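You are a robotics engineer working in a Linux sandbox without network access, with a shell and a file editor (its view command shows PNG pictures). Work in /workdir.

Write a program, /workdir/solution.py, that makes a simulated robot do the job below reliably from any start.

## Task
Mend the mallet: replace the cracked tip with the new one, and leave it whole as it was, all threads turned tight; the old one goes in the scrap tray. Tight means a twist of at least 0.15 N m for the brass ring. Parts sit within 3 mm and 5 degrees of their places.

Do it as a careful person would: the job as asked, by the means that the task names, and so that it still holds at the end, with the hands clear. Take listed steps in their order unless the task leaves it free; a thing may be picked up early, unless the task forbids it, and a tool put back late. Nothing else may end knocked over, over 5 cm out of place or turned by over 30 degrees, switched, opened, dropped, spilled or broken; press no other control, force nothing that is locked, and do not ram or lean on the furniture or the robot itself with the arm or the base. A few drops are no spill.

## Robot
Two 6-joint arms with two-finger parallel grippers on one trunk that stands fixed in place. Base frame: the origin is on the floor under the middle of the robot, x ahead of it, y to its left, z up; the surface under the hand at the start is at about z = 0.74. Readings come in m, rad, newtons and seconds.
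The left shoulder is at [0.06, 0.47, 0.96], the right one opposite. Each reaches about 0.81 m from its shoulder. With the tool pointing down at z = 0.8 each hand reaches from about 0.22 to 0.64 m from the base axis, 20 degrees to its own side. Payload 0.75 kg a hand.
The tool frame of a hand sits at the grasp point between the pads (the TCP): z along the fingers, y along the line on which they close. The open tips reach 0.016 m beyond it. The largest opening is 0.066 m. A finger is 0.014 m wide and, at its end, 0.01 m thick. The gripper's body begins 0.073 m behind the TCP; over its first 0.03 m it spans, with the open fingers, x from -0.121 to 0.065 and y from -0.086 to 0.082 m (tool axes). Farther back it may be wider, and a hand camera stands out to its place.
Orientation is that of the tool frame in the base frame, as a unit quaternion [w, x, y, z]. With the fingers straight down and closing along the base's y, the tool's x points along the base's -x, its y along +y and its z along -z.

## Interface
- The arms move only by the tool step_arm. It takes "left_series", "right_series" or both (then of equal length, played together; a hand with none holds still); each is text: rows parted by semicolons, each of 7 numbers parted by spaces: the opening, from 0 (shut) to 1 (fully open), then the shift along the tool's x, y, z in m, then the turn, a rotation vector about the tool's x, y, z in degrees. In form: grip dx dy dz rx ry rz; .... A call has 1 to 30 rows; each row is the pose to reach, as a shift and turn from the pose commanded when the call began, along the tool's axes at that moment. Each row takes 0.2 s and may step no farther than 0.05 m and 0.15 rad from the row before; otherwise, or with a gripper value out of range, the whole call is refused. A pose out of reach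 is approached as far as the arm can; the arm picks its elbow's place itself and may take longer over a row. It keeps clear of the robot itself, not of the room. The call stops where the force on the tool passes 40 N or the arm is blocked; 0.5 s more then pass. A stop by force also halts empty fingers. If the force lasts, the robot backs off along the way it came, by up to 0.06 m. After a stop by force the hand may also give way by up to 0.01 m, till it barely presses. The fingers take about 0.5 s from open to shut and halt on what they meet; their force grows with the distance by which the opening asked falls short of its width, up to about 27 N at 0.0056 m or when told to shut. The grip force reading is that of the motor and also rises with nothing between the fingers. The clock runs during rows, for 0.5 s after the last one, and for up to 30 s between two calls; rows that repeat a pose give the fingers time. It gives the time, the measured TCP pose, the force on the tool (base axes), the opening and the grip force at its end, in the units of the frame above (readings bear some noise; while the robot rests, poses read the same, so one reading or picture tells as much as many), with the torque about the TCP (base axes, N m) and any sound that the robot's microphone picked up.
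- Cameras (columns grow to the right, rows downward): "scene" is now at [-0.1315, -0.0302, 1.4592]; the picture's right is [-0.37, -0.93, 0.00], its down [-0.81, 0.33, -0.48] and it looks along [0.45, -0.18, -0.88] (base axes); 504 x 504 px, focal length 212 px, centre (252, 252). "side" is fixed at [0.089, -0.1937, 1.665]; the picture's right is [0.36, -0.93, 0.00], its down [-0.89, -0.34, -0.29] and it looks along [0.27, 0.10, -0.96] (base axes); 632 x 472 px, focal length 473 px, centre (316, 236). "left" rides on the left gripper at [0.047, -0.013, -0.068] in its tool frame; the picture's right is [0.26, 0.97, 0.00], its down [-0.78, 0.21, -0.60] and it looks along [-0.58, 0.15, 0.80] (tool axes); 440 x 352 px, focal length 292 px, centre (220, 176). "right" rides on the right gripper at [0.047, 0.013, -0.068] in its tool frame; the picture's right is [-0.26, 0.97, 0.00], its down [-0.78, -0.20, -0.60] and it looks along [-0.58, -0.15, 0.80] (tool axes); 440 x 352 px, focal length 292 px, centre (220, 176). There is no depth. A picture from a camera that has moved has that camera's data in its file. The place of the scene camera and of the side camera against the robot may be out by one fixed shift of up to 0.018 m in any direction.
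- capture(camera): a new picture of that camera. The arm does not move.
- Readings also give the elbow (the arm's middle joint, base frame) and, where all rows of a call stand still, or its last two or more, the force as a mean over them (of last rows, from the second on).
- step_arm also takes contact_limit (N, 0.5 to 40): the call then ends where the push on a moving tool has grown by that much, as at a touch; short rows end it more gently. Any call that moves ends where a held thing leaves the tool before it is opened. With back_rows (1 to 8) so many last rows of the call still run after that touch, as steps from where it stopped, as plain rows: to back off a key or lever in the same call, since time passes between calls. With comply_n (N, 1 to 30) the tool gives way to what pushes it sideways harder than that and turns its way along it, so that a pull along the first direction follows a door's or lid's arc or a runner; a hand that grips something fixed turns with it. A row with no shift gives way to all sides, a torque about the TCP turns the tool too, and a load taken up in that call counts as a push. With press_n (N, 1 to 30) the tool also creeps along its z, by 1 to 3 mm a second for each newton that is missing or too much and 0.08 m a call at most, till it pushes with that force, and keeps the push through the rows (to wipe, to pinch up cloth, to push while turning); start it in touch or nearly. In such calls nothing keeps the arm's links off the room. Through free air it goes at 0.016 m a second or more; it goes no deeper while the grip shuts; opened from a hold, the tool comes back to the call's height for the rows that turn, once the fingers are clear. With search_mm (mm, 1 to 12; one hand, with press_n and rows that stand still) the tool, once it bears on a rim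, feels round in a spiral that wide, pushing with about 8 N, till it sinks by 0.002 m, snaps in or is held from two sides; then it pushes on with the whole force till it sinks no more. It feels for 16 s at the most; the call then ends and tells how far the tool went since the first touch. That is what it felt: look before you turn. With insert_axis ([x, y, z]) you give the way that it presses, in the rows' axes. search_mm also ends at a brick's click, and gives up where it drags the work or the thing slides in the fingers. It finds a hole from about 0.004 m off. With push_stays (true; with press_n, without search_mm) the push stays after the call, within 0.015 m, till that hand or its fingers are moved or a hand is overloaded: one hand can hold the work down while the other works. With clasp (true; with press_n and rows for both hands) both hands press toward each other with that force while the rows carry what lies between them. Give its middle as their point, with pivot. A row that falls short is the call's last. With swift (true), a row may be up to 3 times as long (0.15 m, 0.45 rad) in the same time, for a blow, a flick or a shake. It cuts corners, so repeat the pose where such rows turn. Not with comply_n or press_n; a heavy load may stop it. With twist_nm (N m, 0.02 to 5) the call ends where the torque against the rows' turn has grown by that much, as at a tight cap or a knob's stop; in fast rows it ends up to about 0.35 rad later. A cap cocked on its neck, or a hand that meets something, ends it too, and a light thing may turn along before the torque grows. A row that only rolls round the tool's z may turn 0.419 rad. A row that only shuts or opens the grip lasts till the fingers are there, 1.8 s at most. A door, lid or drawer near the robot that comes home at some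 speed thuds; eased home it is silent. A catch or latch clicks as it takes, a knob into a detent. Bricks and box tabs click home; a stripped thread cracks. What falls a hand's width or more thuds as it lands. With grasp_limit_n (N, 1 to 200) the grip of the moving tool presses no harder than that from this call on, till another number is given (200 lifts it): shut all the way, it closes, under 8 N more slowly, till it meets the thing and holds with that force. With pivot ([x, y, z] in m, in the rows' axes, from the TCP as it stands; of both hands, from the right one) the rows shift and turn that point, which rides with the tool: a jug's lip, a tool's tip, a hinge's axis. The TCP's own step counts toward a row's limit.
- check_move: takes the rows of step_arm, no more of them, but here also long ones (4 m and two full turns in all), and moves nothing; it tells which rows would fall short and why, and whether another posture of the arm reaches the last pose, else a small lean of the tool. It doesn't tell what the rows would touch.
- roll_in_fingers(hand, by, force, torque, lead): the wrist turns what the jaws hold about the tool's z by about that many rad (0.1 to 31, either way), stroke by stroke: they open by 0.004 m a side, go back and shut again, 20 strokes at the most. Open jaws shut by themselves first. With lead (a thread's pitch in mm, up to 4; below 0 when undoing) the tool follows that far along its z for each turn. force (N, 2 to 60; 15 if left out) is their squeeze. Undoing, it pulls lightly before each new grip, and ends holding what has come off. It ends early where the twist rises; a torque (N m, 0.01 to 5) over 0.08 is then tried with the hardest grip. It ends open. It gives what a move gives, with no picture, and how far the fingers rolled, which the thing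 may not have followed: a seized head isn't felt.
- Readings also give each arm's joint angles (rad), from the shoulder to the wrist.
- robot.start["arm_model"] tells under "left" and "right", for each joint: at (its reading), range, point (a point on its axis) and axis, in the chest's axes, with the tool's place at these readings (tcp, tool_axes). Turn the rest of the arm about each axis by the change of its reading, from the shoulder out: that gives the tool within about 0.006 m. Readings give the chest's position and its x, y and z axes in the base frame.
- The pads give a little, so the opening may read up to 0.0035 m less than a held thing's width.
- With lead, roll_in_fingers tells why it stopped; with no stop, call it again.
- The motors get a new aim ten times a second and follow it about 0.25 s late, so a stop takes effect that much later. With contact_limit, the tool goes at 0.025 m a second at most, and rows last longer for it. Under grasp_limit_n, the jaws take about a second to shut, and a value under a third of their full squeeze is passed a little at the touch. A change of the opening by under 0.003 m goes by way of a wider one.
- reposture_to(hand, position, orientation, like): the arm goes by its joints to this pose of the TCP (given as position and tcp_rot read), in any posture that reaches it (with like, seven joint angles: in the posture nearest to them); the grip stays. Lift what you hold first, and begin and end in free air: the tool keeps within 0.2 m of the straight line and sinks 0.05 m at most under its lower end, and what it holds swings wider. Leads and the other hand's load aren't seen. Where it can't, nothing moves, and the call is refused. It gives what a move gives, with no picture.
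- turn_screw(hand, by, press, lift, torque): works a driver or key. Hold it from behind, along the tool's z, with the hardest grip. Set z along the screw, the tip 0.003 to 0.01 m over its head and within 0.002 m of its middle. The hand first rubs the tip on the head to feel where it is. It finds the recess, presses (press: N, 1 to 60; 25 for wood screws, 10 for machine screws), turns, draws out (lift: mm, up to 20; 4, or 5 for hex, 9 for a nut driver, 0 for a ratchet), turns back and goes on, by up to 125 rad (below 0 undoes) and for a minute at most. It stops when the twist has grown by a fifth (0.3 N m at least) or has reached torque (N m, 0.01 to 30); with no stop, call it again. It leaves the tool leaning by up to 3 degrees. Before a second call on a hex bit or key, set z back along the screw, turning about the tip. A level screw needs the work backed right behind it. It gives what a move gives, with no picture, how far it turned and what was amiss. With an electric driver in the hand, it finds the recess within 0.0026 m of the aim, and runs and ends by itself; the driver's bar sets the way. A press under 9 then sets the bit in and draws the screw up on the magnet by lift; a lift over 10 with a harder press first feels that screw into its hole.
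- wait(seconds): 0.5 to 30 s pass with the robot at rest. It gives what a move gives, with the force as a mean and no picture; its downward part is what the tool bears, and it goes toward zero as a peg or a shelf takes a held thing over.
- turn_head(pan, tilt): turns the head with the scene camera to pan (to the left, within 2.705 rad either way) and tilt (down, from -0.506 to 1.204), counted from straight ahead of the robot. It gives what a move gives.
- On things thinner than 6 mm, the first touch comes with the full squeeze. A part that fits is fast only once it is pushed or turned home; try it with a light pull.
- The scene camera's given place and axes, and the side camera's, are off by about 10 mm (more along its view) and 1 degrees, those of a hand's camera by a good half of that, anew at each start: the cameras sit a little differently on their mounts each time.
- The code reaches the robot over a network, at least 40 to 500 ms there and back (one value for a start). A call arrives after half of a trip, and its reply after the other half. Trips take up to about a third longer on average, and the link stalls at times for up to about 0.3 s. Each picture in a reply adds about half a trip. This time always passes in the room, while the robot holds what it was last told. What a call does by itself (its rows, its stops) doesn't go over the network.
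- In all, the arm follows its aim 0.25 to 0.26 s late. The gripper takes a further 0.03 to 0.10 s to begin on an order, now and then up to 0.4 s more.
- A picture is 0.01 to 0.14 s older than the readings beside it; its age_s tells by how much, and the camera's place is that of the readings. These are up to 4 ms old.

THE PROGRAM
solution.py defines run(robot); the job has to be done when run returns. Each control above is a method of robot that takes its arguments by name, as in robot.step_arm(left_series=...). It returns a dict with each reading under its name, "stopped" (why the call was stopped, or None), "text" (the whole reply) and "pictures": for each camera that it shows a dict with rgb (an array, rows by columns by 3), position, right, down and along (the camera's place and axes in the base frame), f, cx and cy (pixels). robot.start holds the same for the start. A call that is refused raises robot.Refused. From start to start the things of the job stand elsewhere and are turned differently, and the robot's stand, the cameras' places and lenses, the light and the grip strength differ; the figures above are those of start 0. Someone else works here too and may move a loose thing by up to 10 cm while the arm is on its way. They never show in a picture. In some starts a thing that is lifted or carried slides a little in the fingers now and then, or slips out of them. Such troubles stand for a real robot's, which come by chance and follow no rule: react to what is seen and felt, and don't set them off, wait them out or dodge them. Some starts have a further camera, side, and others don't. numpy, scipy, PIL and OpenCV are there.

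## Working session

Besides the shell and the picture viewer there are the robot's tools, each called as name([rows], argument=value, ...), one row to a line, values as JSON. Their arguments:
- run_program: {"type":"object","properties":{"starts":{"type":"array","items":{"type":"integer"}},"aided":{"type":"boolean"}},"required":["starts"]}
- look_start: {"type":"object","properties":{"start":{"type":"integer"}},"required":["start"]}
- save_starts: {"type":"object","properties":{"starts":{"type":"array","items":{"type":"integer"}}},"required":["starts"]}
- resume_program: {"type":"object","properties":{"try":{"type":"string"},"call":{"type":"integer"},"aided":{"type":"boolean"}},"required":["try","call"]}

Start 0 reads:
time_s: 0.0
left_position: [0.3527, 0.0184, 0.9974]
left_tcp_rot: [-0.006, 0.003, 1.0, 0.011]
left_force: [-0.7, -0.5, 0.5]
left_ft_torque: [-0.01, -0.01, -0.03]
left_grip_width: 0.0659
left_grasp_force: 0.0
left_joint angles: [0.997, 0.756, 0.0, 0.614, 0.0, 1.796, 0.99]
left_elbow: [0.1923, 0.2628, 1.1354]
right_position: [0.4121, -0.2976, 1.0343]
right_tcp_rot: [-0.01, -0.001, 1.0, -0.004]
right_force: [0.3, 0.1, -1.4]
right_ft_torque: [0.05, -0.02, 0.0]
right_grip_width: 0.0661
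right_grasp_force: 0.1
right_joint angles: [0.456, 0.126, 0.0, 1.499, 0.0, 1.539, 0.452]
right_elbow: [0.1488, -0.4267, 1.249]
chest position: [-0.0, 0.0, 0.9601]
chest axes: [[1.0, 0.0, 0.0], [0.0, 1.0, 0.0], [0.0, 0.0, 1.0]]
head pan, tilt: [-0.38, 1.066]
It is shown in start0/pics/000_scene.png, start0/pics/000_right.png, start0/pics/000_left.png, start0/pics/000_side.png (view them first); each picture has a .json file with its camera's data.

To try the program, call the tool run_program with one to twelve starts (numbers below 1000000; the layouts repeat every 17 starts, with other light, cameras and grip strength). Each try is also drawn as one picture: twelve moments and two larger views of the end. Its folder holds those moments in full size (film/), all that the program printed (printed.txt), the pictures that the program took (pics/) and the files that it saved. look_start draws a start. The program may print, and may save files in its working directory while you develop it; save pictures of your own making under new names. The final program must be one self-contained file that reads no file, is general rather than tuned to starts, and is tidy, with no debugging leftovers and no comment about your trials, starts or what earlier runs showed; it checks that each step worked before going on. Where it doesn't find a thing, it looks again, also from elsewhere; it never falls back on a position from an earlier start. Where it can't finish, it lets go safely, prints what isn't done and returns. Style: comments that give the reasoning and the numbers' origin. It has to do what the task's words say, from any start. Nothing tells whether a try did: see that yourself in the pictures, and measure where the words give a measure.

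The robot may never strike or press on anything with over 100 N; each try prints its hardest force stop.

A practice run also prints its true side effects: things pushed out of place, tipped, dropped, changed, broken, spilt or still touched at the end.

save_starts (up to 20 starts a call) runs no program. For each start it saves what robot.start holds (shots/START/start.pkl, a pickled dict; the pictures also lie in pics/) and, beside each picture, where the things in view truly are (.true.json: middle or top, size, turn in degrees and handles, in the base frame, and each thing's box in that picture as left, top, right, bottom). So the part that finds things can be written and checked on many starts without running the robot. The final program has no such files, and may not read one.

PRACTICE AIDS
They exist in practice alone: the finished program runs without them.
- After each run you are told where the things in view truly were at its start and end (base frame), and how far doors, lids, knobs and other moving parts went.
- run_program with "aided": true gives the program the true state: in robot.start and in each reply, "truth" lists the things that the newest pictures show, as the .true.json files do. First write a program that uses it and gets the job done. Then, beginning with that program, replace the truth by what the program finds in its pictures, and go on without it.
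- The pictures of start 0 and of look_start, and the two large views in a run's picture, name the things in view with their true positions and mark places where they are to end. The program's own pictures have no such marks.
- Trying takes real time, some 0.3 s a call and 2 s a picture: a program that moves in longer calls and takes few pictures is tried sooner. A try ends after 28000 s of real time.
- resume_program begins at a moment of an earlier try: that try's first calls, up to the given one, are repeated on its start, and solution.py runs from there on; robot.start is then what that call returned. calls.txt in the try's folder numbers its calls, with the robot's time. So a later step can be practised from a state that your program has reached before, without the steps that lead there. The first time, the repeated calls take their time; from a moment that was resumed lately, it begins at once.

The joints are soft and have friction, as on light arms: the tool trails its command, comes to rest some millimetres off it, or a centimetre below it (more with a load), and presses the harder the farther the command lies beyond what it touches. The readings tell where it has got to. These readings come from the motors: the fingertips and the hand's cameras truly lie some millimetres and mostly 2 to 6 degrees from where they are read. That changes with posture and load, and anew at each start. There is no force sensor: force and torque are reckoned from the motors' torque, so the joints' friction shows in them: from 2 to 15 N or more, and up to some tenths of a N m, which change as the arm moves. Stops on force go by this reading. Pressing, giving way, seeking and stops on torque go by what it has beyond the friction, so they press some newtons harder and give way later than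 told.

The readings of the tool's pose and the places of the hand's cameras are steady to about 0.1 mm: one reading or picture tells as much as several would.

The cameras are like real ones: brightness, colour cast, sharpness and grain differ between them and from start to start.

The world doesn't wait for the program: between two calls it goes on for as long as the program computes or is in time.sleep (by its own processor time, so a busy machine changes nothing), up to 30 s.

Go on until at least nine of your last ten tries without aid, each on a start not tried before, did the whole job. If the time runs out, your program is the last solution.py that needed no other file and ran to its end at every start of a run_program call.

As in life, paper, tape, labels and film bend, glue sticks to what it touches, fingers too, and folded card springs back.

```bash
cd /workdir; ls -laR . | head -50; cat start0/pics/*.json; nproc; free -g; python3 -c "import sys; print(sys.version)"; pip list 2>/dev/null
```

```text
.:
total 16
drwxr-xr-x  4 agent agent 4096 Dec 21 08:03 .
drwxr-xr-x 22 root  root  4096 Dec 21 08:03 ..
drwxr-xr-x  2 agent agent 4096 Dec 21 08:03 pics
drwxr-xr-x  3 agent agent 4096 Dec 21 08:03 start0

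./pics:
total 8
drwxr-xr-x 2 agent agent 4096 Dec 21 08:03 .
drwxr-xr-x 4 agent agent 4096 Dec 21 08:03 ..

./start0:
total 12
drwxr-xr-x 3 agent agent 4096 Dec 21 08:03 .
drwxr-xr-x 4 agent agent 4096 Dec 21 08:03 ..
drwxr-xr-x 2 agent agent 4096 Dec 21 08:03 pics

./start0/pics:
total 1132
drwxr-xr-x 2 agent agent   4096 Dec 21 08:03 .
drwxr-xr-x 3 agent agent   4096 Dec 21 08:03 ..
-rw-r--r-- 1 agent agent    198 Jan  1  1970 000_left.json
-rw-r--r-- 1 agent agent 202085 Jan  1  1970 000_left.png
-rw-r--r-- 1 agent agent    200 Jan  1  1970 000_right.json
-rw-r--r-- 1 agent agent 207418 Jan  1  1970 000_right.png
-rw-r--r-- 1 agent agent    201 Jan  1  1970 000_scene.json
-rw-r--r-- 1 agent agent 324544 Jan  1  1970 000_scene.png
-rw-r--r-- 1 agent agent    196 Jan  1  1970 000_side.json
-rw-r--r-- 1 agent agent 393181 Jan  1  1970 000_side.png
{"position": [0.3063, 0.0049, 1.0653], "right": [-0.2521, 0.9674, 0.0239], "down": [0.7841, 0.1898, 0.5908], "along": [0.5671, 0.1677, -0.8064], "f": 291.6, "cx": 220.0, "cy": 176.0, "age_s": 0.082}{"position": [0.3664, -0.2843, 1.1027], "right": [0.2524, 0.9675, -0.0135], "down": [0.7876, -0.1973, 0.5837], "along": [0.5621, -0.158, -0.8118], "f": 291.6, "cx": 220.0, "cy": 176.0, "age_s": 0.078}{"position": [-0.1315, -0.0302, 1.4592], "right": [-0.3712, -0.9286, 0.0], "down": [-0.8132, 0.3251, -0.4828], "along": [0.4483, -0.1792, -0.8757], "f": 211.9, "cx": 252.0, "cy": 252.0, "age_s": 0.095}{"position": [0.089, -0.1937, 1.665], "right": [0.3603, -0.9328, 0.0], "down": [-0.8928, -0.3449, -0.2897], "along": [0.2703, 0.1044, -0.9571], "f": 472.8, "cx": 316.0, "cy": 236.0, "age_s": 0.08}2
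               total        used        free      shared  buff/cache   available
Mem:               3           0           3           0           0           3
Swap:              0           0           0
3.13.15 (main, Aug  5 2026, 12:25:43) [GCC 15.3.0]
```

View /workdir/start0/pics/000_scene.png

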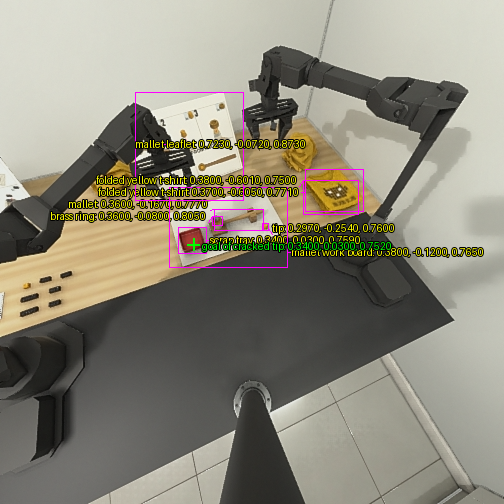

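View /workdir/start0/pics/000_right.png

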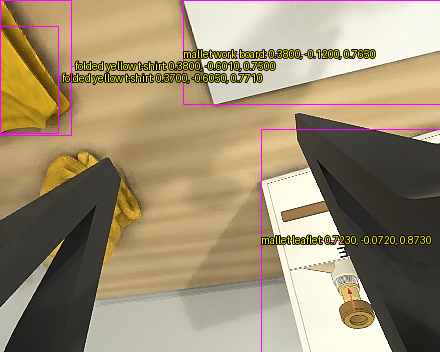

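View /workdir/start0/pics/000_left.png

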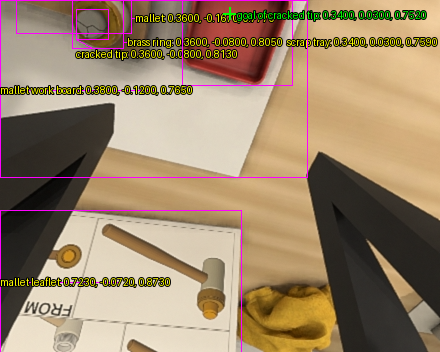

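View /workdir/start0/pics/000_side.png

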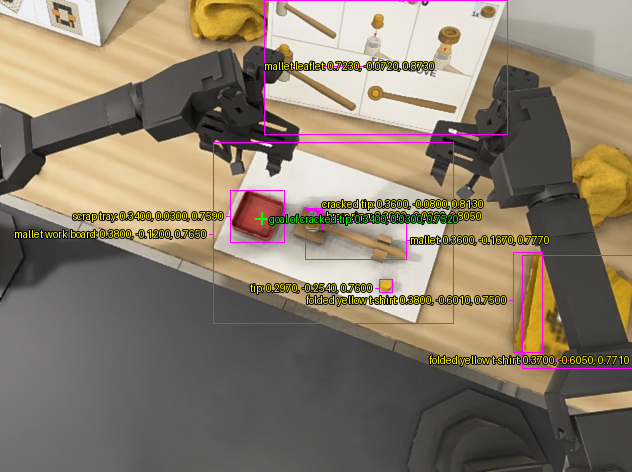

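save_starts(starts=[0,1,2,3,4,5,6,7,8,9,10,11,12,13,14,15,16])

```text
shots/0: start.pkl, pics/000_scene.true.json, pics/000_right.true.json, pics/000_left.true.json, pics/000_side.true.json
shots/1: start.pkl, pics/000_scene.true.json, pics/000_right.true.json, pics/000_left.true.json, pics/000_side.true.json
shots/2: start.pkl, pics/000_scene.true.json, pics/000_right.true.json, pics/000_left.true.json, pics/000_side.true.json
shots/3: start.pkl, pics/000_scene.true.json, pics/000_right.true.json, pics/000_left.true.json, pics/000_side.true.json
shots/4: start.pkl, pics/000_scene.true.json, pics/000_right.true.json, pics/000_left.true.json, pics/000_side.true.json
shots/5: start.pkl, pics/000_scene.true.json, pics/000_right.true.json, pics/000_left.true.json, pics/000_side.true.json
shots/6: start.pkl, pics/000_scene.true.json, pics/000_right.true.json, pics/000_left.true.json, pics/000_side.true.json
shots/7: start.pkl, pics/000_scene.true.json, pics/000_right.true.json, pics/000_left.true.json, pics/000_side.true.json
shots/8: start.pkl, pics/000_scene.true.json, pics/000_right.true.json, pics/000_left.true.json, pics/000_side.true.json
shots/9: start.pkl, pics/000_scene.true.json, pics/000_right.true.json, pics/000_left.true.json, pics/000_side.true.json
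shots/10: start.pkl, pics/000_scene.true.json, pics/000_right.true.json, pics/000_left.true.json, pics/000_side.true.json
shots/11: start.pkl, pics/000_scene.true.json, pics/000_right.true.json, pics/000_left.true.json, pics/000_side.true.json
shots/12: start.pkl, pics/000_scene.true.json, pics/000_right.true.json, pics/000_left.true.json, pics/000_side.true.json
shots/13: start.pkl, pics/000_scene.true.json, pics/000_right.true.json, pics/000_left.true.json, pics/000_side.true.json
shots/14: start.pkl, pics/000_scene.true.json, pics/000_right.true.json, pics/000_left.true.json, pics/000_side.true.json
shots/15: start.pkl, pics/000_scene.true.json, pics/000_right.true.json, pics/000_left.true.json, pics/000_side.true.json
shots/16: start.pkl, pics/000_scene.true.json, pics/000_right.true.json, pics/000_left.true.json, pics/000_side.true.json
```

```bash
cd /workdir; ls -R shots/0 shots/1; cat shots/0/pics/*scene.true.json; echo; cat shots/0/pics/*side.true.json; python3 -c "
import pickle, numpy as np
s=pickle.load(open('shots/0/start.pkl','rb'))
for k,v in s.items():
    if k=='pictures':
        for c,p in v.items():
            print(c,{a:(b if a!='rgb' else b.shape) for a,b in p.items()})
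    else: print(k,':',v)
"; python3 -c "
import numpy, scipy, cv2, PIL; print(numpy.__version__, scipy.__version__, cv2.__version__, PIL.__version__)
import importlib.util as u
for m in ['matplotlib','torch','sklearn','skimage','mujoco','numba']: print(m, u.find_spec(m) is not None)"; which gcc g++ cc
```

```text
shots/0:
pics
start.pkl

shots/0/pics:
000_left.json
000_left.png
000_left.true.json
000_right.json
000_right.png
000_right.true.json
000_scene.json
000_scene.png
000_scene.true.json
000_side.json
000_side.png
000_side.true.json

shots/1:
pics
start.pkl

shots/1/pics:
000_left.json
000_left.png
000_left.true.json
000_right.json
000_right.png
000_right.true.json
000_scene.json
000_scene.png
000_scene.true.json
000_side.json
000_side.png
000_side.true.json
{"time_s": 0.0, "things": [{"name": "tip", "centre": [0.297, -0.254, 0.76], "size": [0.024, 0.024, 0.024], "yaw": 160.0, "tilt": 0, "foot_top_z": [0.748, 0.772], "box": [262, 223, 268, 230]}, {"name": "brass ring", "centre": [0.36, -0.08, 0.805], "size": [0.037, 0.037, 0.014], "yaw": -90.0, "tilt": 0, "foot_top_z": [0.798, 0.812], "box": [212, 216, 222, 225]}, {"name": "cracked tip", "centre": [0.36, -0.08, 0.813], "size": [0.024, 0.024, 0.024], "yaw": -90.0, "tilt": 0, "foot_top_z": [0.801, 0.825]}, {"name": "scrap tray", "top": [0.34, 0.03, 0.752], "size": [0.079, 0.079], "yaw": -90.0}, {"name": "scrap tray", "centre": [0.34, 0.03, 0.759], "size": [0.085, 0.085, 0.022], "yaw": -90.0, "tilt": 0, "foot_top_z": [0.748, 0.77], "box": [178, 227, 206, 253]}, {"name": "mallet", "centre": [0.36, -0.167, 0.777], "size": [0.204, 0.03, 0.058], "yaw": -90.0, "tilt": 0, "foot_top_z": [0.748, 0.806], "box": [214, 209, 263, 230]}, {"name": "mallet work board", "centre": [0.38, -0.12, 0.765], "size": [0.42, 0.26, 0.05], "yaw":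 -90.0, "tilt": 0, "foot_top_z": [0.74, 0.79], "box": [169, 187, 287, 267]}, {"name": "folded yellow t-shirt", "centre": [0.37, -0.605, 0.771], "size": [0.189, 0.229, 0.021], "yaw": -89.0, "tilt": 0, "foot_top_z": [0.761, 0.782], "box": [305, 169, 363, 211]}, {"name": "mallet leaflet", "centre": [0.723, -0.072, 0.873], "size": [0.42, 0.193, 0.265], "yaw": -83.0, "tilt": 0, "foot_top_z": [0.74, 1.005], "box": [135, 92, 243, 200]}, {"name": "folded yellow t-shirt", "centre": [0.38, -0.601, 0.75], "size": [0.189, 0.229, 0.021], "yaw": -91.0, "tilt": 0, "foot_top_z": [0.738, 0.762], "box": [303, 180, 358, 214]}]}
{"time_s": 0.0, "things": [{"name": "tip", "centre": [0.297, -0.254, 0.76], "size": [0.024, 0.024, 0.024], "yaw": 160.0, "tilt": 0, "foot_top_z": [0.748, 0.772], "box": [379, 279, 392, 292]}, {"name": "brass ring", "centre": [0.36, -0.08, 0.805], "size": [0.037, 0.037, 0.014], "yaw": -90.0, "tilt": 0, "foot_top_z": [0.798, 0.812], "box": [303, 208, 322, 229]}, {"name": "cracked tip", "centre": [0.36, -0.08, 0.813], "size": [0.024, 0.024, 0.024], "yaw": -90.0, "tilt": 0, "foot_top_z": [0.801, 0.825], "box": [307, 210, 318, 222]}, {"name": "scrap tray", "top": [0.34, 0.03, 0.752], "size": [0.079, 0.079], "yaw": -90.0}, {"name": "scrap tray", "centre": [0.34, 0.03, 0.759], "size": [0.085, 0.085, 0.022], "yaw": -90.0, "tilt": 0, "foot_top_z": [0.748, 0.77], "box": [230, 190, 284, 242]}, {"name": "mallet", "centre": [0.36, -0.167, 0.777], "size": [0.204, 0.03, 0.058], "yaw": -90.0, "tilt": 0, "foot_top_z": [0.748, 0.806], "box": [305, 222, 406, 259]}, {"name": "mallet work board", "centre": [0.38, -0.12, 0.765], "size": [0.42, 0.26, 0.05], "yaw": -90.0, "tilt": 0, "foot_top_z": [0.74, 0.79], "box": [213, 142, 453, 323]}, {"name": "folded yellow t-shirt", "centre": [0.37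, -0.605, 0.771], "size": [0.189, 0.229, 0.021], "yaw": -89.0, "tilt": 0, "foot_top_z": [0.761, 0.782], "box": [522, 255, 632, 368]}, {"name": "mallet leaflet", "centre": [0.723, -0.072, 0.873], "size": [0.42, 0.193, 0.265], "yaw": -83.0, "tilt": 0, "foot_top_z": [0.74, 1.005], "box": [264, 0, 507, 134]}, {"name": "folded yellow t-shirt", "centre": [0.38, -0.601, 0.75], "size": [0.189, 0.229, 0.021], "yaw": -91.0, "tilt": 0, "foot_top_z": [0.738, 0.762], "box": [513, 252, 542, 352]}]}stopped : None
text : time_s: 0.0
left_position: [0.3527, 0.0184, 0.9974]
left_tcp_rot: [-0.006, 0.003, 1.0, 0.011]
left_force: [-0.7, -0.5, 0.5]
left_ft_torque: [-0.01, -0.01, -0.03]
left_grip_width: 0.0659
left_grasp_force: 0.0
left_joint angles: [0.997, 0.756, 0.0, 0.614, 0.0, 1.796, 0.99]
left_elbow: [0.1923, 0.2628, 1.1354]
right_position: [0.4121, -0.2976, 1.0343]
right_tcp_rot: [-0.01, -0.001, 1.0, -0.004]
right_force: [0.3, 0.1, -1.4]
right_ft_torque: [0.05, -0.02, 0.0]
right_grip_width: 0.0661
right_grasp_force: 0.1
right_joint angles: [0.456, 0.126, 0.0, 1.499, 0.0, 1.539, 0.452]
right_elbow: [0.1488, -0.4267, 1.249]
chest position: [-0.0, 0.0, 0.9601]
chest axes: [[1.0, 0.0, 0.0], [0.0, 1.0, 0.0], [0.0, 0.0, 1.0]]
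head pan, tilt: [-0.38, 1.066]
time_s : 0.0
left_position : [0.3527, 0.0184, 0.9974]
left_tcp_rot : [-0.006, 0.003, 1.0, 0.011]
left_force : [-0.7, -0.5, 0.5]
left_ft_torque : [-0.01, -0.01, -0.03]
left_grip_width : 0.0659
left_grasp_force : 0.0
left_joint angles : [0.997, 0.756, 0.0, 0.614, 0.0, 1.796, 0.99]
left_elbow : [0.1923, 0.2628, 1.1354]
right_position : [0.4121, -0.2976, 1.0343]
right_tcp_rot : [-0.01, -0.001, 1.0, -0.004]
right_force : [0.3, 0.1, -1.4]
right_ft_torque : [0.05, -0.02, 0.0]
right_grip_width : 0.0661
right_grasp_force : 0.1
right_joint angles : [0.456, 0.126, 0.0, 1.499, 0.0, 1.539, 0.452]
right_elbow : [0.1488, -0.4267, 1.249]
chest position : [-0.0, 0.0, 0.9601]
chest axes : [[1.0, 0.0, 0.0], [0.0, 1.0, 0.0], [0.0, 0.0, 1.0]]
head pan, tilt : [-0.38, 1.066]
scene {'position': array([-0.1315, -0.0302,  1.4592]), 'right': array([-0.3712, -0.9286,  0.    ]), 'down': array([-0.8132,  0.3251, -0.4828]), 'along': array([ 0.4483, -0.1792, -0.8757]), 'f': 211.9, 'cx': 252.0, 'cy': 252.0, 'age_s': 0.095, 'rgb': (504, 504, 3)}
right {'position': array([ 0.3664, -0.2843,  1.1027]), 'right': array([ 0.2524,  0.9675, -0.0135]), 'down': array([ 0.7876, -0.1973,  0.5837]), 'along': array([ 0.5621, -0.158 , -0.8118]), 'f': 291.6, 'cx': 220.0, 'cy': 176.0, 'age_s': 0.078, 'rgb': (352, 440, 3)}
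left {'position': array([0.3063, 0.0049, 1.0653]), 'right': array([-0.2521,  0.9674,  0.0239]), 'down': array([0.7841, 0.1898, 0.5908]), 'along': array([ 0.5671,  0.1677, -0.8064]), 'f': 291.6, 'cx': 220.0, 'cy': 176.0, 'age_s': 0.082, 'rgb': (352, 440, 3)}
side {'position': array([ 0.089 , -0.1937,  1.665 ]), 'right': array([ 0.3603, -0.9328,  0.    ]), 'down': array([-0.8928, -0.3449, -0.2897]), 'along': array([ 0.2703,  0.1044, -0.9571]), 'f': 472.8, 'cx': 316.0, 'cy': 236.0, 'age_s': 0.08, 'rgb': (472, 632, 3)}
arm_model : {'left': {'at': [0.99588, 0.75573, 0.0, 0.61436, 0.0, 1.79647, 0.99013], 'range': [[-3.05433, 3.05433], [-1.81514, 1.22173], [0.0, 0.0], [0.03491, 3.10669], [-3.05433, 3.05433], [-1.8326, 2.19911], [-3.05433, 3.05433]], 'point': [[0.06, 0.47, -0.0481], [0.06, 0.47, 0.0], [0.06, 0.47, 0.0], [0.1954, 0.2609, 0.1775], [0.302, 0.0965, 0.2173], [0.3553, 0.0142, 0.2373], [0.3538, 0.0164, 0.1326]], 'axis': [[0.0, 0.0, -1.0], [0.8393, 0.5437, 0.0], [0.0, 0.0, 0.0], [0.8393, 0.5437, 0.0], [-0.5328, 0.8224, -0.1993], [0.8393, 0.5437, 0.0], [0.0135, -0.0209, 0.9997]], 'slides': [False, False, False, False, False, False, False], 'tcp': [0.3526, 0.0184, 0.0376], 'tool_axes': [[-0.9999, 0.0048, 0.0129], [0.0051, 0.9998, 0.0209], [-0.0127, 0.0209, -0.9997]]}, 'right': {'at': [0.45536, 0.12584, 0.0, 1.49854, 0.00017, 1.53938, 0.45204], 'range': [[-3.05433, 3.05433], [-1.81514, 1.22173], [0.0, 0.0], [0.03491, 3.10669], [-3.05433, 3.05433], [-1.8326, 2.19911], [-3.05433, 3.05433]], 'point': [[0.06, -0.47, -0.048], [0.06, -0.47, 0.0], [0.06, -0.47, 0.0], [0.1469, -0.4275, 0.2902], [0.3262, -0.3396, 0.2795], [0.4159, -0.2957, 0.2741], [0.4138, -0.2967, 0.1694]], 'axis': [[0.0, 0.0, 1.0], [-0.4398, 0.8981, 0.0], [0.0, 0.0, 0.0], [-0.4398, 0.8981, 0.0], [0.8968, 0.4391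, -0.0534], [-0.4398, 0.8981, 0.0002], [-0.0198, -0.0095, -0.9998]], 'slides': [False, False, False, False, False, False, False], 'tcp': [0.412, -0.2976, 0.0744], 'tool_axes': [[-0.9998, -0.0024, 0.019], [-0.0026, 1.0, -0.0095], [-0.019, -0.0095, -0.9998]]}}
2.3.5 1.16.1 4.12.0 12.3.0
matplotlib False
torch False
sklearn False
skimage False
mujoco True
numba Falsewhich: no gcc in (/usr/local/sbin:/usr/local/bin:/usr/sbin:/usr/bin:/sbin:/bin)
which: no g++ in (/usr/local/sbin:/usr/local/bin:/usr/sbin:/usr/bin:/sbin:/bin)
which: no cc in (/usr/local/sbin:/usr/local/bin:/usr/sbin:/usr/bin:/sbin:/bin)
```

```bash
cd /workdir; mkdir -p tmp; cat > summ.py <<'E'
import pickle, json, glob, sys, numpy as np
for s in map(int,sys.argv[1:]):
    st=pickle.load(open(f'shots/{s}/start.pkl','rb'))
    th={}
    for f in glob.glob(f'shots/{s}/pics/*.true.json'):
        for t in json.load(open(f))['things']:
            if 'centre' in t: th[t['name']]=t
    print('==',s,list(st['pictures']), 'head',st['head pan, tilt'],'L',st['left_position'],'R',st['right_position'], 'scene', st['pictures']['scene']['position'], st['pictures']['scene']['f'], st['pictures']['scene']['rgb'].shape, st['pictures']['left']['f'],st['pictures']['left']['rgb'].shape, st['chest position'])
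    for n in ['mallet work board','mallet','brass ring','cracked tip','tip','scrap tray','mallet leaflet']:
        t=th.get(n)
        if t: print('   ',n,t['centre'],t['size'],t['yaw'],t['tilt'],t['foot_top_z'])
    print('    others',[ (n,t['centre']) for n,t in th.items() if n not in ['mallet work board','mallet','brass ring','cracked tip','tip','scrap tray','mallet leaflet']])
E
python3 summ.py $(seq 0 16)
```

```text
== 0 ['scene', 'right', 'left', 'side'] head [-0.38, 1.066] L [0.3527, 0.0184, 0.9974] R [0.4121, -0.2976, 1.0343] scene [-0.1315 -0.0302  1.4592] 211.9 (504, 504, 3) 291.6 (352, 440, 3) [-0.0, 0.0, 0.9601]
    mallet work board [0.38, -0.12, 0.765] [0.42, 0.26, 0.05] -90.0 0 [0.74, 0.79]
    mallet [0.36, -0.167, 0.777] [0.204, 0.03, 0.058] -90.0 0 [0.748, 0.806]
    brass ring [0.36, -0.08, 0.805] [0.037, 0.037, 0.014] -90.0 0 [0.798, 0.812]
    cracked tip [0.36, -0.08, 0.813] [0.024, 0.024, 0.024] -90.0 0 [0.801, 0.825]
    tip [0.297, -0.254, 0.76] [0.024, 0.024, 0.024] 160.0 0 [0.748, 0.772]
    scrap tray [0.34, 0.03, 0.759] [0.085, 0.085, 0.022] -90.0 0 [0.748, 0.77]
    mallet leaflet [0.723, -0.072, 0.873] [0.42, 0.193, 0.265] -83.0 0 [0.74, 1.005]
    others [('folded yellow t-shirt', [0.38, -0.601, 0.75])]
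== 1 ['scene', 'right', 'left', 'side'] head [-0.131, 0.951] L [0.2878, 0.0281, 1.0363] R [0.4225, -0.3218, 1.0023] scene [-0.116  -0.012   1.4693] 192.5 (504, 504, 3) 291.6 (352, 440, 3) [-0.0, 0.0001, 0.96]
    mallet work board [0.38, -0.12, 0.765] [0.42, 0.26, 0.05] -90.0 0 [0.74, 0.79]
    mallet [0.36, -0.167, 0.777] [0.204, 0.03, 0.058] -90.0 0 [0.748, 0.806]
    brass ring [0.36, -0.08, 0.805] [0.037, 0.037, 0.014] -90.0 0 [0.798, 0.812]
    cracked tip [0.36, -0.08, 0.813] [0.024, 0.024, 0.024] -90.0 0 [0.801, 0.825]
    tip [0.301, -0.074, 0.76] [0.024, 0.024, 0.024] -17.0 0 [0.748, 0.772]
    scrap tray [0.434, -0.06, 0.759] [0.085, 0.085, 0.022] 89.0 0 [0.748, 0.77]
    mallet leaflet [0.722, -0.189, 0.873] [0.42, 0.193, 0.265] -100.0 0 [0.74, 1.005]
    others [('folded yellow t-shirt', [0.38, -0.601, 0.75]), ('crumpled yellow t-shirt', [0.638, -0.587, 0.773])]
== 2 ['scene', 'right', 'left', 'side'] head [-0.185, 1.107] L [0.3517, 0.0172, 0.9773] R [0.3635, -0.2617, 1.0663] scene [-0.1308 -0.0143  1.4562] 262.0 (504, 504, 3) 291.6 (352, 440, 3) [0.0001, 0.0002, 0.9597]
    mallet work board [0.38, -0.12, 0.765] [0.42, 0.26, 0.05] -90.0 0 [0.74, 0.79]
    mallet [0.36, -0.167, 0.777] [0.204, 0.03, 0.058] -90.0 0 [0.748, 0.806]
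    brass ring [0.36, -0.08, 0.805] [0.037, 0.037, 0.014] -90.0 0 [0.798, 0.812]
    cracked tip [0.36, -0.08, 0.813] [0.024, 0.024, 0.024] -90.0 0 [0.801, 0.825]
    tip [0.271, -0.154, 0.76] [0.024, 0.024, 0.024] 100.0 0 [0.748, 0.772]
    scrap tray [0.45, -0.058, 0.759] [0.085, 0.085, 0.022] -126.0 0 [0.748, 0.77]
    mallet leaflet [0.681, -0.222, 0.873] [0.42, 0.193, 0.265] -93.0 0 [0.74, 1.005]
    others []
== 3 ['scene', 'right', 'left', 'side'] head [-0.089, 0.806] L [0.2617, 0.1247, 1.0766] R [0.3332, -0.1154, 0.9795] scene [-0.1042 -0.0093  1.4835] 237.5 (504, 504, 3) 291.6 (352, 440, 3) [0.0, 0.0001, 0.9599]
    mallet work board [0.38, -0.02, 0.765] [0.42, 0.26, 0.05] -90.0 0 [0.74, 0.79]
    mallet [0.36, -0.067, 0.777] [0.204, 0.03, 0.058] -90.0 0 [0.748, 0.806]
    brass ring [0.36, 0.02, 0.805] [0.037, 0.037, 0.014] -90.0 0 [0.798, 0.812]
    cracked tip [0.36, 0.02, 0.813] [0.024, 0.024, 0.024] -90.0 0 [0.801, 0.825]
    tip [0.276, -0.043, 0.76] [0.024, 0.024, 0.024] 174.0 0 [0.748, 0.772]
    scrap tray [0.447, 0.038, 0.759] [0.085, 0.085, 0.022] 177.0 0 [0.748, 0.77]
    mallet leaflet [0.651, -0.12, 0.873] [0.42, 0.193, 0.265] -98.0 0 [0.74, 1.005]
    others [('folded yellow t-shirt', [0.38, -0.5, 0.75])]
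== 4 ['scene', 'right', 'left', 'side'] head [-0.183, 1.063] L [0.3288, 0.1315, 1.0533] R [0.3752, -0.1822, 1.0094] scene [-0.1267 -0.0149  1.4597] 207.4 (504, 504, 3) 291.6 (352, 440, 3) [0.0001, 0.0001, 0.9601]
    mallet work board [0.48, -0.07, 0.765] [0.42, 0.26, 0.05] -90.0 0 [0.74, 0.79]
    mallet [0.46, -0.117, 0.777] [0.204, 0.03, 0.058] -90.0 0 [0.748, 0.806]
    brass ring [0.46, -0.03, 0.805] [0.037, 0.037, 0.014] -90.0 0 [0.798, 0.812]
    cracked tip [0.46, -0.03, 0.813] [0.024, 0.024, 0.024] -90.0 0 [0.801, 0.825]
    tip [0.528, -0.083, 0.76] [0.024, 0.024, 0.024] 28.0 0 [0.748, 0.772]
    scrap tray [0.419, 0.051, 0.759] [0.085, 0.085, 0.022] 89.0 0 [0.748, 0.77]
    others []
== 5 ['scene', 'right', 'left', 'side'] head [0.258, 1.122] L [0.3247, 0.1402, 1.0401] R [0.2646, -0.1166, 1.0649] scene [-0.1336  0.0194  1.4549] 252.5 (504, 504, 3) 291.6 (352, 440, 3) [0.0002, 0.0001, 0.9602]
    mallet work board [0.43, -0.02, 0.765] [0.42, 0.26, 0.05] -90.0 0 [0.74, 0.79]
    mallet [0.41, -0.067, 0.777] [0.204, 0.03, 0.058] -90.0 0 [0.748, 0.806]
    brass ring [0.41, 0.02, 0.805] [0.037, 0.037, 0.014] -90.0 0 [0.798, 0.812]
    cracked tip [0.41, 0.02, 0.813] [0.024, 0.024, 0.024] -90.0 0 [0.801, 0.825]
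    tip [0.458, -0.025, 0.76] [0.024, 0.024, 0.024] -27.0 0 [0.748, 0.772]
    scrap tray [0.322, -0.035, 0.759] [0.085, 0.085, 0.022] 6.0 0 [0.748, 0.77]
    others []
== 6 ['scene', 'right', 'left', 'side'] head [0.6, 0.831] L [0.3512, 0.3761, 1.0912] R [0.3944, -0.4686, 1.0345] scene [-0.1232  0.0573  1.481 ] 238.5 (504, 504, 3) 291.6 (352, 440, 3) [-0.0, 0.0001, 0.96]
    mallet work board [0.318, 0.219, 0.765] [0.42, 0.26, 0.05] -45.0 0 [0.74, 0.79]
    mallet [0.337, 0.172, 0.777] [0.204, 0.03, 0.058] -45.0 0 [0.748, 0.806]
    brass ring [0.276, 0.233, 0.805] [0.037, 0.037, 0.014] -45.0 0 [0.798, 0.812]
    cracked tip [0.276, 0.233, 0.813] [0.024, 0.024, 0.024] -45.0 0 [0.801, 0.825]
    tip [0.32, 0.079, 0.76] [0.024, 0.024, 0.024] 15.0 0 [0.748, 0.772]
    scrap tray [0.226, 0.315, 0.759] [0.085, 0.085, 0.022] -128.0 0 [0.748, 0.77]
    mallet leaflet [0.506, 0.465, 0.873] [0.42, 0.193, 0.265] -53.0 0 [0.74, 1.005]
    others []
== 7 ['scene', 'right', 'left', 'side'] head [0.218, 0.953] L [0.3172, 0.1577, 1.0465] R [0.3415, -0.0864, 1.0319] scene [-0.1176  0.0198  1.4691] 210.1 (504, 504, 3) 291.6 (352, 440, 3) [-0.0001, 0.0001, 0.96]
    mallet work board [0.48, 0.03, 0.765] [0.42, 0.26, 0.05] -90.0 0 [0.74, 0.79]
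    mallet [0.46, -0.017, 0.777] [0.204, 0.03, 0.058] -90.0 0 [0.748, 0.806]
    brass ring [0.46, 0.07, 0.805] [0.037, 0.037, 0.014] -90.0 0 [0.798, 0.812]
    cracked tip [0.46, 0.07, 0.813] [0.024, 0.024, 0.024] -90.0 0 [0.801, 0.825]
    tip [0.417, -0.062, 0.76] [0.024, 0.024, 0.024] 16.0 0 [0.748, 0.772]
    scrap tray [0.517, 0.152, 0.759] [0.085, 0.085, 0.022] -173.0 0 [0.748, 0.77]
    others []
== 8 ['scene', 'right', 'left', 'side'] head [-0.187, 1.073] L [0.3345, 0.1139, 1.0301] R [0.3101, -0.1699, 1.0716] scene [-0.1277 -0.015   1.4587] 247.0 (504, 504, 3) 291.6 (352, 440, 3) [0.0, 0.0, 0.9599]
    mallet work board [0.48, -0.07, 0.765] [0.42, 0.26, 0.05] -90.0 0 [0.74, 0.79]
    mallet [0.46, -0.117, 0.777] [0.204, 0.03, 0.058] -90.0 0 [0.748, 0.806]
    brass ring [0.46, -0.03, 0.805] [0.037, 0.037, 0.014] -90.0 0 [0.798, 0.812]
    cracked tip [0.46, -0.03, 0.813] [0.024, 0.024, 0.024] -90.0 0 [0.801, 0.825]
    tip [0.526, -0.034, 0.76] [0.024, 0.024, 0.024] 137.0 0 [0.748, 0.772]
    scrap tray [0.386, 0.012, 0.759] [0.085, 0.085, 0.022] -88.0 0 [0.748, 0.77]
    others []
== 9 ['scene', 'right', 'left', 'side'] head [-0.171, 0.857] L [0.3272, 0.1339, 1.0453] R [0.3309, -0.1219, 1.0203] scene [-0.1089 -0.017   1.4784] 228.3 (504, 504, 3) 291.6 (352, 440, 3) [-0.0001, 0.0, 0.96]
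    mallet work board [0.43, -0.02, 0.765] [0.42, 0.26, 0.05] -90.0 0 [0.74, 0.79]
    mallet [0.41, -0.067, 0.777] [0.204, 0.03, 0.058] -90.0 0 [0.748, 0.806]
    brass ring [0.41, 0.02, 0.805] [0.037, 0.037, 0.014] -90.0 0 [0.798, 0.812]
    cracked tip [0.41, 0.02, 0.813] [0.024, 0.024, 0.024] -90.0 0 [0.801, 0.825]
    tip [0.302, -0.046, 0.76] [0.024, 0.024, 0.024] -60.0 0 [0.748, 0.772]
    scrap tray [0.39, 0.13, 0.759] [0.085, 0.085, 0.022] -90.0 0 [0.748, 0.77]
    others []
== 10 ['scene', 'right', 'left', 'side'] head [0.246, 0.682] L [0.3313, 0.1229, 1.0495] R [0.2741, -0.0905, 1.0508] scene [-0.099   0.0271  1.4969] 200.7 (504, 504, 3) 291.6 (352, 440, 3) [-0.0, -0.0002, 0.9599]
    mallet work board [0.43, -0.02, 0.765] [0.42, 0.26, 0.05] -90.0 0 [0.74, 0.79]
    mallet [0.41, -0.067, 0.777] [0.204, 0.03, 0.058] -90.0 0 [0.748, 0.806]
    brass ring [0.41, 0.02, 0.805] [0.037, 0.037, 0.014] -90.0 0 [0.798, 0.812]
    cracked tip [0.41, 0.02, 0.813] [0.024, 0.024, 0.024] -90.0 0 [0.801, 0.825]
    tip [0.471, -0.06, 0.76] [0.024, 0.024, 0.024] -59.0 0 [0.748, 0.772]
    scrap tray [0.494, 0.069, 0.759] [0.085, 0.085, 0.022] -7.0 0 [0.748, 0.77]
    others []
== 11 ['scene', 'right', 'left', 'side'] head [0.056, 1.045] L [0.3345, 0.115, 1.034] R [0.3685, -0.1954, 0.98] scene [-0.1237  0.0046  1.461 ] 250.9 (504, 504, 3) 291.6 (352, 440, 3) [0.0, 0.0001, 0.96]
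    mallet work board [0.48, -0.07, 0.765] [0.42, 0.26, 0.05] -90.0 0 [0.74, 0.79]
    mallet [0.46, -0.117, 0.777] [0.204, 0.03, 0.058] -90.0 0 [0.748, 0.806]
    brass ring [0.46, -0.03, 0.805] [0.037, 0.037, 0.014] -90.0 0 [0.798, 0.812]
    cracked tip [0.46, -0.03, 0.813] [0.024, 0.024, 0.024] -90.0 0 [0.801, 0.825]
    tip [0.359, -0.108, 0.76] [0.024, 0.024, 0.024] 99.0 0 [0.748, 0.772]
    scrap tray [0.487, 0.065, 0.759] [0.085, 0.085, 0.022] 135.0 0 [0.748, 0.77]
    others [('folded yellow t-shirt', [0.48, -0.551, 0.75])]
== 12 ['scene', 'right', 'left', 'side'] head [-0.024, 1.031] L [0.3523, 0.0047, 0.9767] R [0.3973, -0.3186, 1.0321] scene [-0.1224 -0.002   1.4622] 240.0 (504, 504, 3) 291.6 (352, 440, 3) [0.0002, -0.0001, 0.96]
    mallet work board [0.38, -0.17, 0.765] [0.42, 0.26, 0.05] -90.0 0 [0.74, 0.79]
    mallet [0.36, -0.217, 0.777] [0.204, 0.03, 0.058] -90.0 0 [0.748, 0.806]
    brass ring [0.36, -0.13, 0.805] [0.037, 0.037, 0.014] -90.0 0 [0.798, 0.812]
    cracked tip [0.36, -0.13, 0.813] [0.024, 0.024, 0.024] -90.0 0 [0.801, 0.825]
    tip [0.277, -0.103, 0.76] [0.024, 0.024, 0.024] 81.0 0 [0.748, 0.772]
    scrap tray [0.34, -0.02, 0.759] [0.085, 0.085, 0.022] -90.0 0 [0.748, 0.77]
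    mallet leaflet [0.699, -0.266, 0.873] [0.42, 0.193, 0.265] -103.0 0 [0.74, 1.005]
    others [('folded yellow t-shirt', [0.38, -0.651, 0.75])]
== 13 ['scene', 'right', 'left', 'side'] head [-0.147, 1.0] L [0.3263, 0.1372, 1.0113] R [0.335, -0.11, 0.9794] scene [-0.1204 -0.0128  1.4649] 196.7 (504, 504, 3) 291.6 (352, 440, 3) [-0.0003, -0.0001, 0.96]
    mallet work board [0.43, -0.02, 0.765] [0.42, 0.26, 0.05] -90.0 0 [0.74, 0.79]
    mallet [0.41, -0.067, 0.777] [0.204, 0.03, 0.058] -90.0 0 [0.748, 0.806]
    brass ring [0.41, 0.02, 0.805] [0.037, 0.037, 0.014] -90.0 0 [0.798, 0.812]
    cracked tip [0.41, 0.02, 0.813] [0.024, 0.024, 0.024] -90.0 0 [0.801, 0.825]
    tip [0.313, -0.058, 0.76] [0.024, 0.024, 0.024] -85.0 0 [0.748, 0.772]
    scrap tray [0.431, 0.104, 0.759] [0.085, 0.085, 0.022] -22.0 0 [0.748, 0.77]
    others []
== 14 ['scene', 'right', 'left', 'side'] head [-0.063, 0.77] L [0.2796, 0.0756, 1.0543] R [0.3177, -0.1546, 1.0441] scene [-0.1014 -0.0068  1.4873] 207.0 (504, 504, 3) 291.6 (352, 440, 3) [-0.0001, -0.0, 0.9599]
    mallet work board [0.43, -0.07, 0.765] [0.42, 0.26, 0.05] -90.0 0 [0.74, 0.79]
    mallet [0.41, -0.117, 0.777] [0.204, 0.03, 0.058] -90.0 0 [0.748, 0.806]
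    brass ring [0.41, -0.03, 0.805] [0.037, 0.037, 0.014] -90.0 0 [0.798, 0.812]
    cracked tip [0.41, -0.03, 0.813] [0.024, 0.024, 0.024] -90.0 0 [0.801, 0.825]
    tip [0.332, -0.045, 0.76] [0.024, 0.024, 0.024] -112.0 0 [0.748, 0.772]
    scrap tray [0.416, 0.057, 0.759] [0.085, 0.085, 0.022] 76.0 0 [0.748, 0.77]
    others []
== 15 ['scene', 'right', 'left', 'side'] head [0.187, 0.824] L [0.3258, 0.1381, 1.0566] R [0.379, -0.1735, 0.9793] scene [-0.1069  0.019   1.4817] 199.0 (504, 504, 3) 291.6 (352, 440, 3) [0.0001, 0.0001, 0.96]
    mallet work board [0.43, -0.02, 0.765] [0.42, 0.26, 0.05] -90.0 0 [0.74, 0.79]
    mallet [0.41, -0.067, 0.777] [0.204, 0.03, 0.058] -90.0 0 [0.748, 0.806]
    brass ring [0.41, 0.02, 0.805] [0.037, 0.037, 0.014] -90.0 0 [0.798, 0.812]
    cracked tip [0.41, 0.02, 0.813] [0.024, 0.024, 0.024] -90.0 0 [0.801, 0.825]
    tip [0.272, -0.032, 0.751] [0.024, 0.024, 0.024] -97.0 100 [0.732, 0.769]
    scrap tray [0.453, 0.104, 0.759] [0.085, 0.085, 0.022] -19.0 0 [0.748, 0.77]
    mallet leaflet [0.735, -0.029, 0.873] [0.42, 0.193, 0.265] -93.0 0 [0.74, 1.005]
    others [('folded yellow t-shirt', [0.43, -0.501, 0.75])]
== 16 ['scene', 'right', 'left', 'side'] head [-0.136, 0.815] L [0.3233, 0.1436, 1.0509] R [0.3185, -0.1529, 1.0352] scene [-0.1054 -0.014   1.4825] 210.0 (504, 504, 3) 291.6 (352, 440, 3) [0.0, -0.0002, 0.9601]
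    mallet work board [0.43, -0.02, 0.765] [0.42, 0.26, 0.05] -90.0 0 [0.74, 0.79]
    mallet [0.41, -0.067, 0.777] [0.204, 0.03, 0.058] -90.0 0 [0.748, 0.806]
    brass ring [0.41, 0.02, 0.805] [0.037, 0.037, 0.014] -90.0 0 [0.798, 0.812]
    cracked tip [0.41, 0.02, 0.813] [0.024, 0.024, 0.024] -90.0 0 [0.801, 0.825]
    tip [0.47, -0.037, 0.76] [0.024, 0.024, 0.024] 41.0 0 [0.748, 0.772]
    scrap tray [0.486, 0.075, 0.759] [0.085, 0.085, 0.022] 92.0 0 [0.748, 0.77]
    others []
```

```bash
cd /workdir; python3 -c "
from PIL import Image
im=Image.open('shots/0/pics/000_side.png').crop((200,0,520,330)).resize((1280,1320),Image.LANCZOS); im.save('tmp/a.png')
ims=[Image.open(f'shots/{s}/pics/000_scene.png') for s in range(1,13)]
W=Image.new('RGB',(504*4,504*3))
for i,m in enumerate(ims): W.paste(m,(504*(i%4),504*(i//4)))
W.save('tmp/b.png')
"
```

```text
(no output)
```

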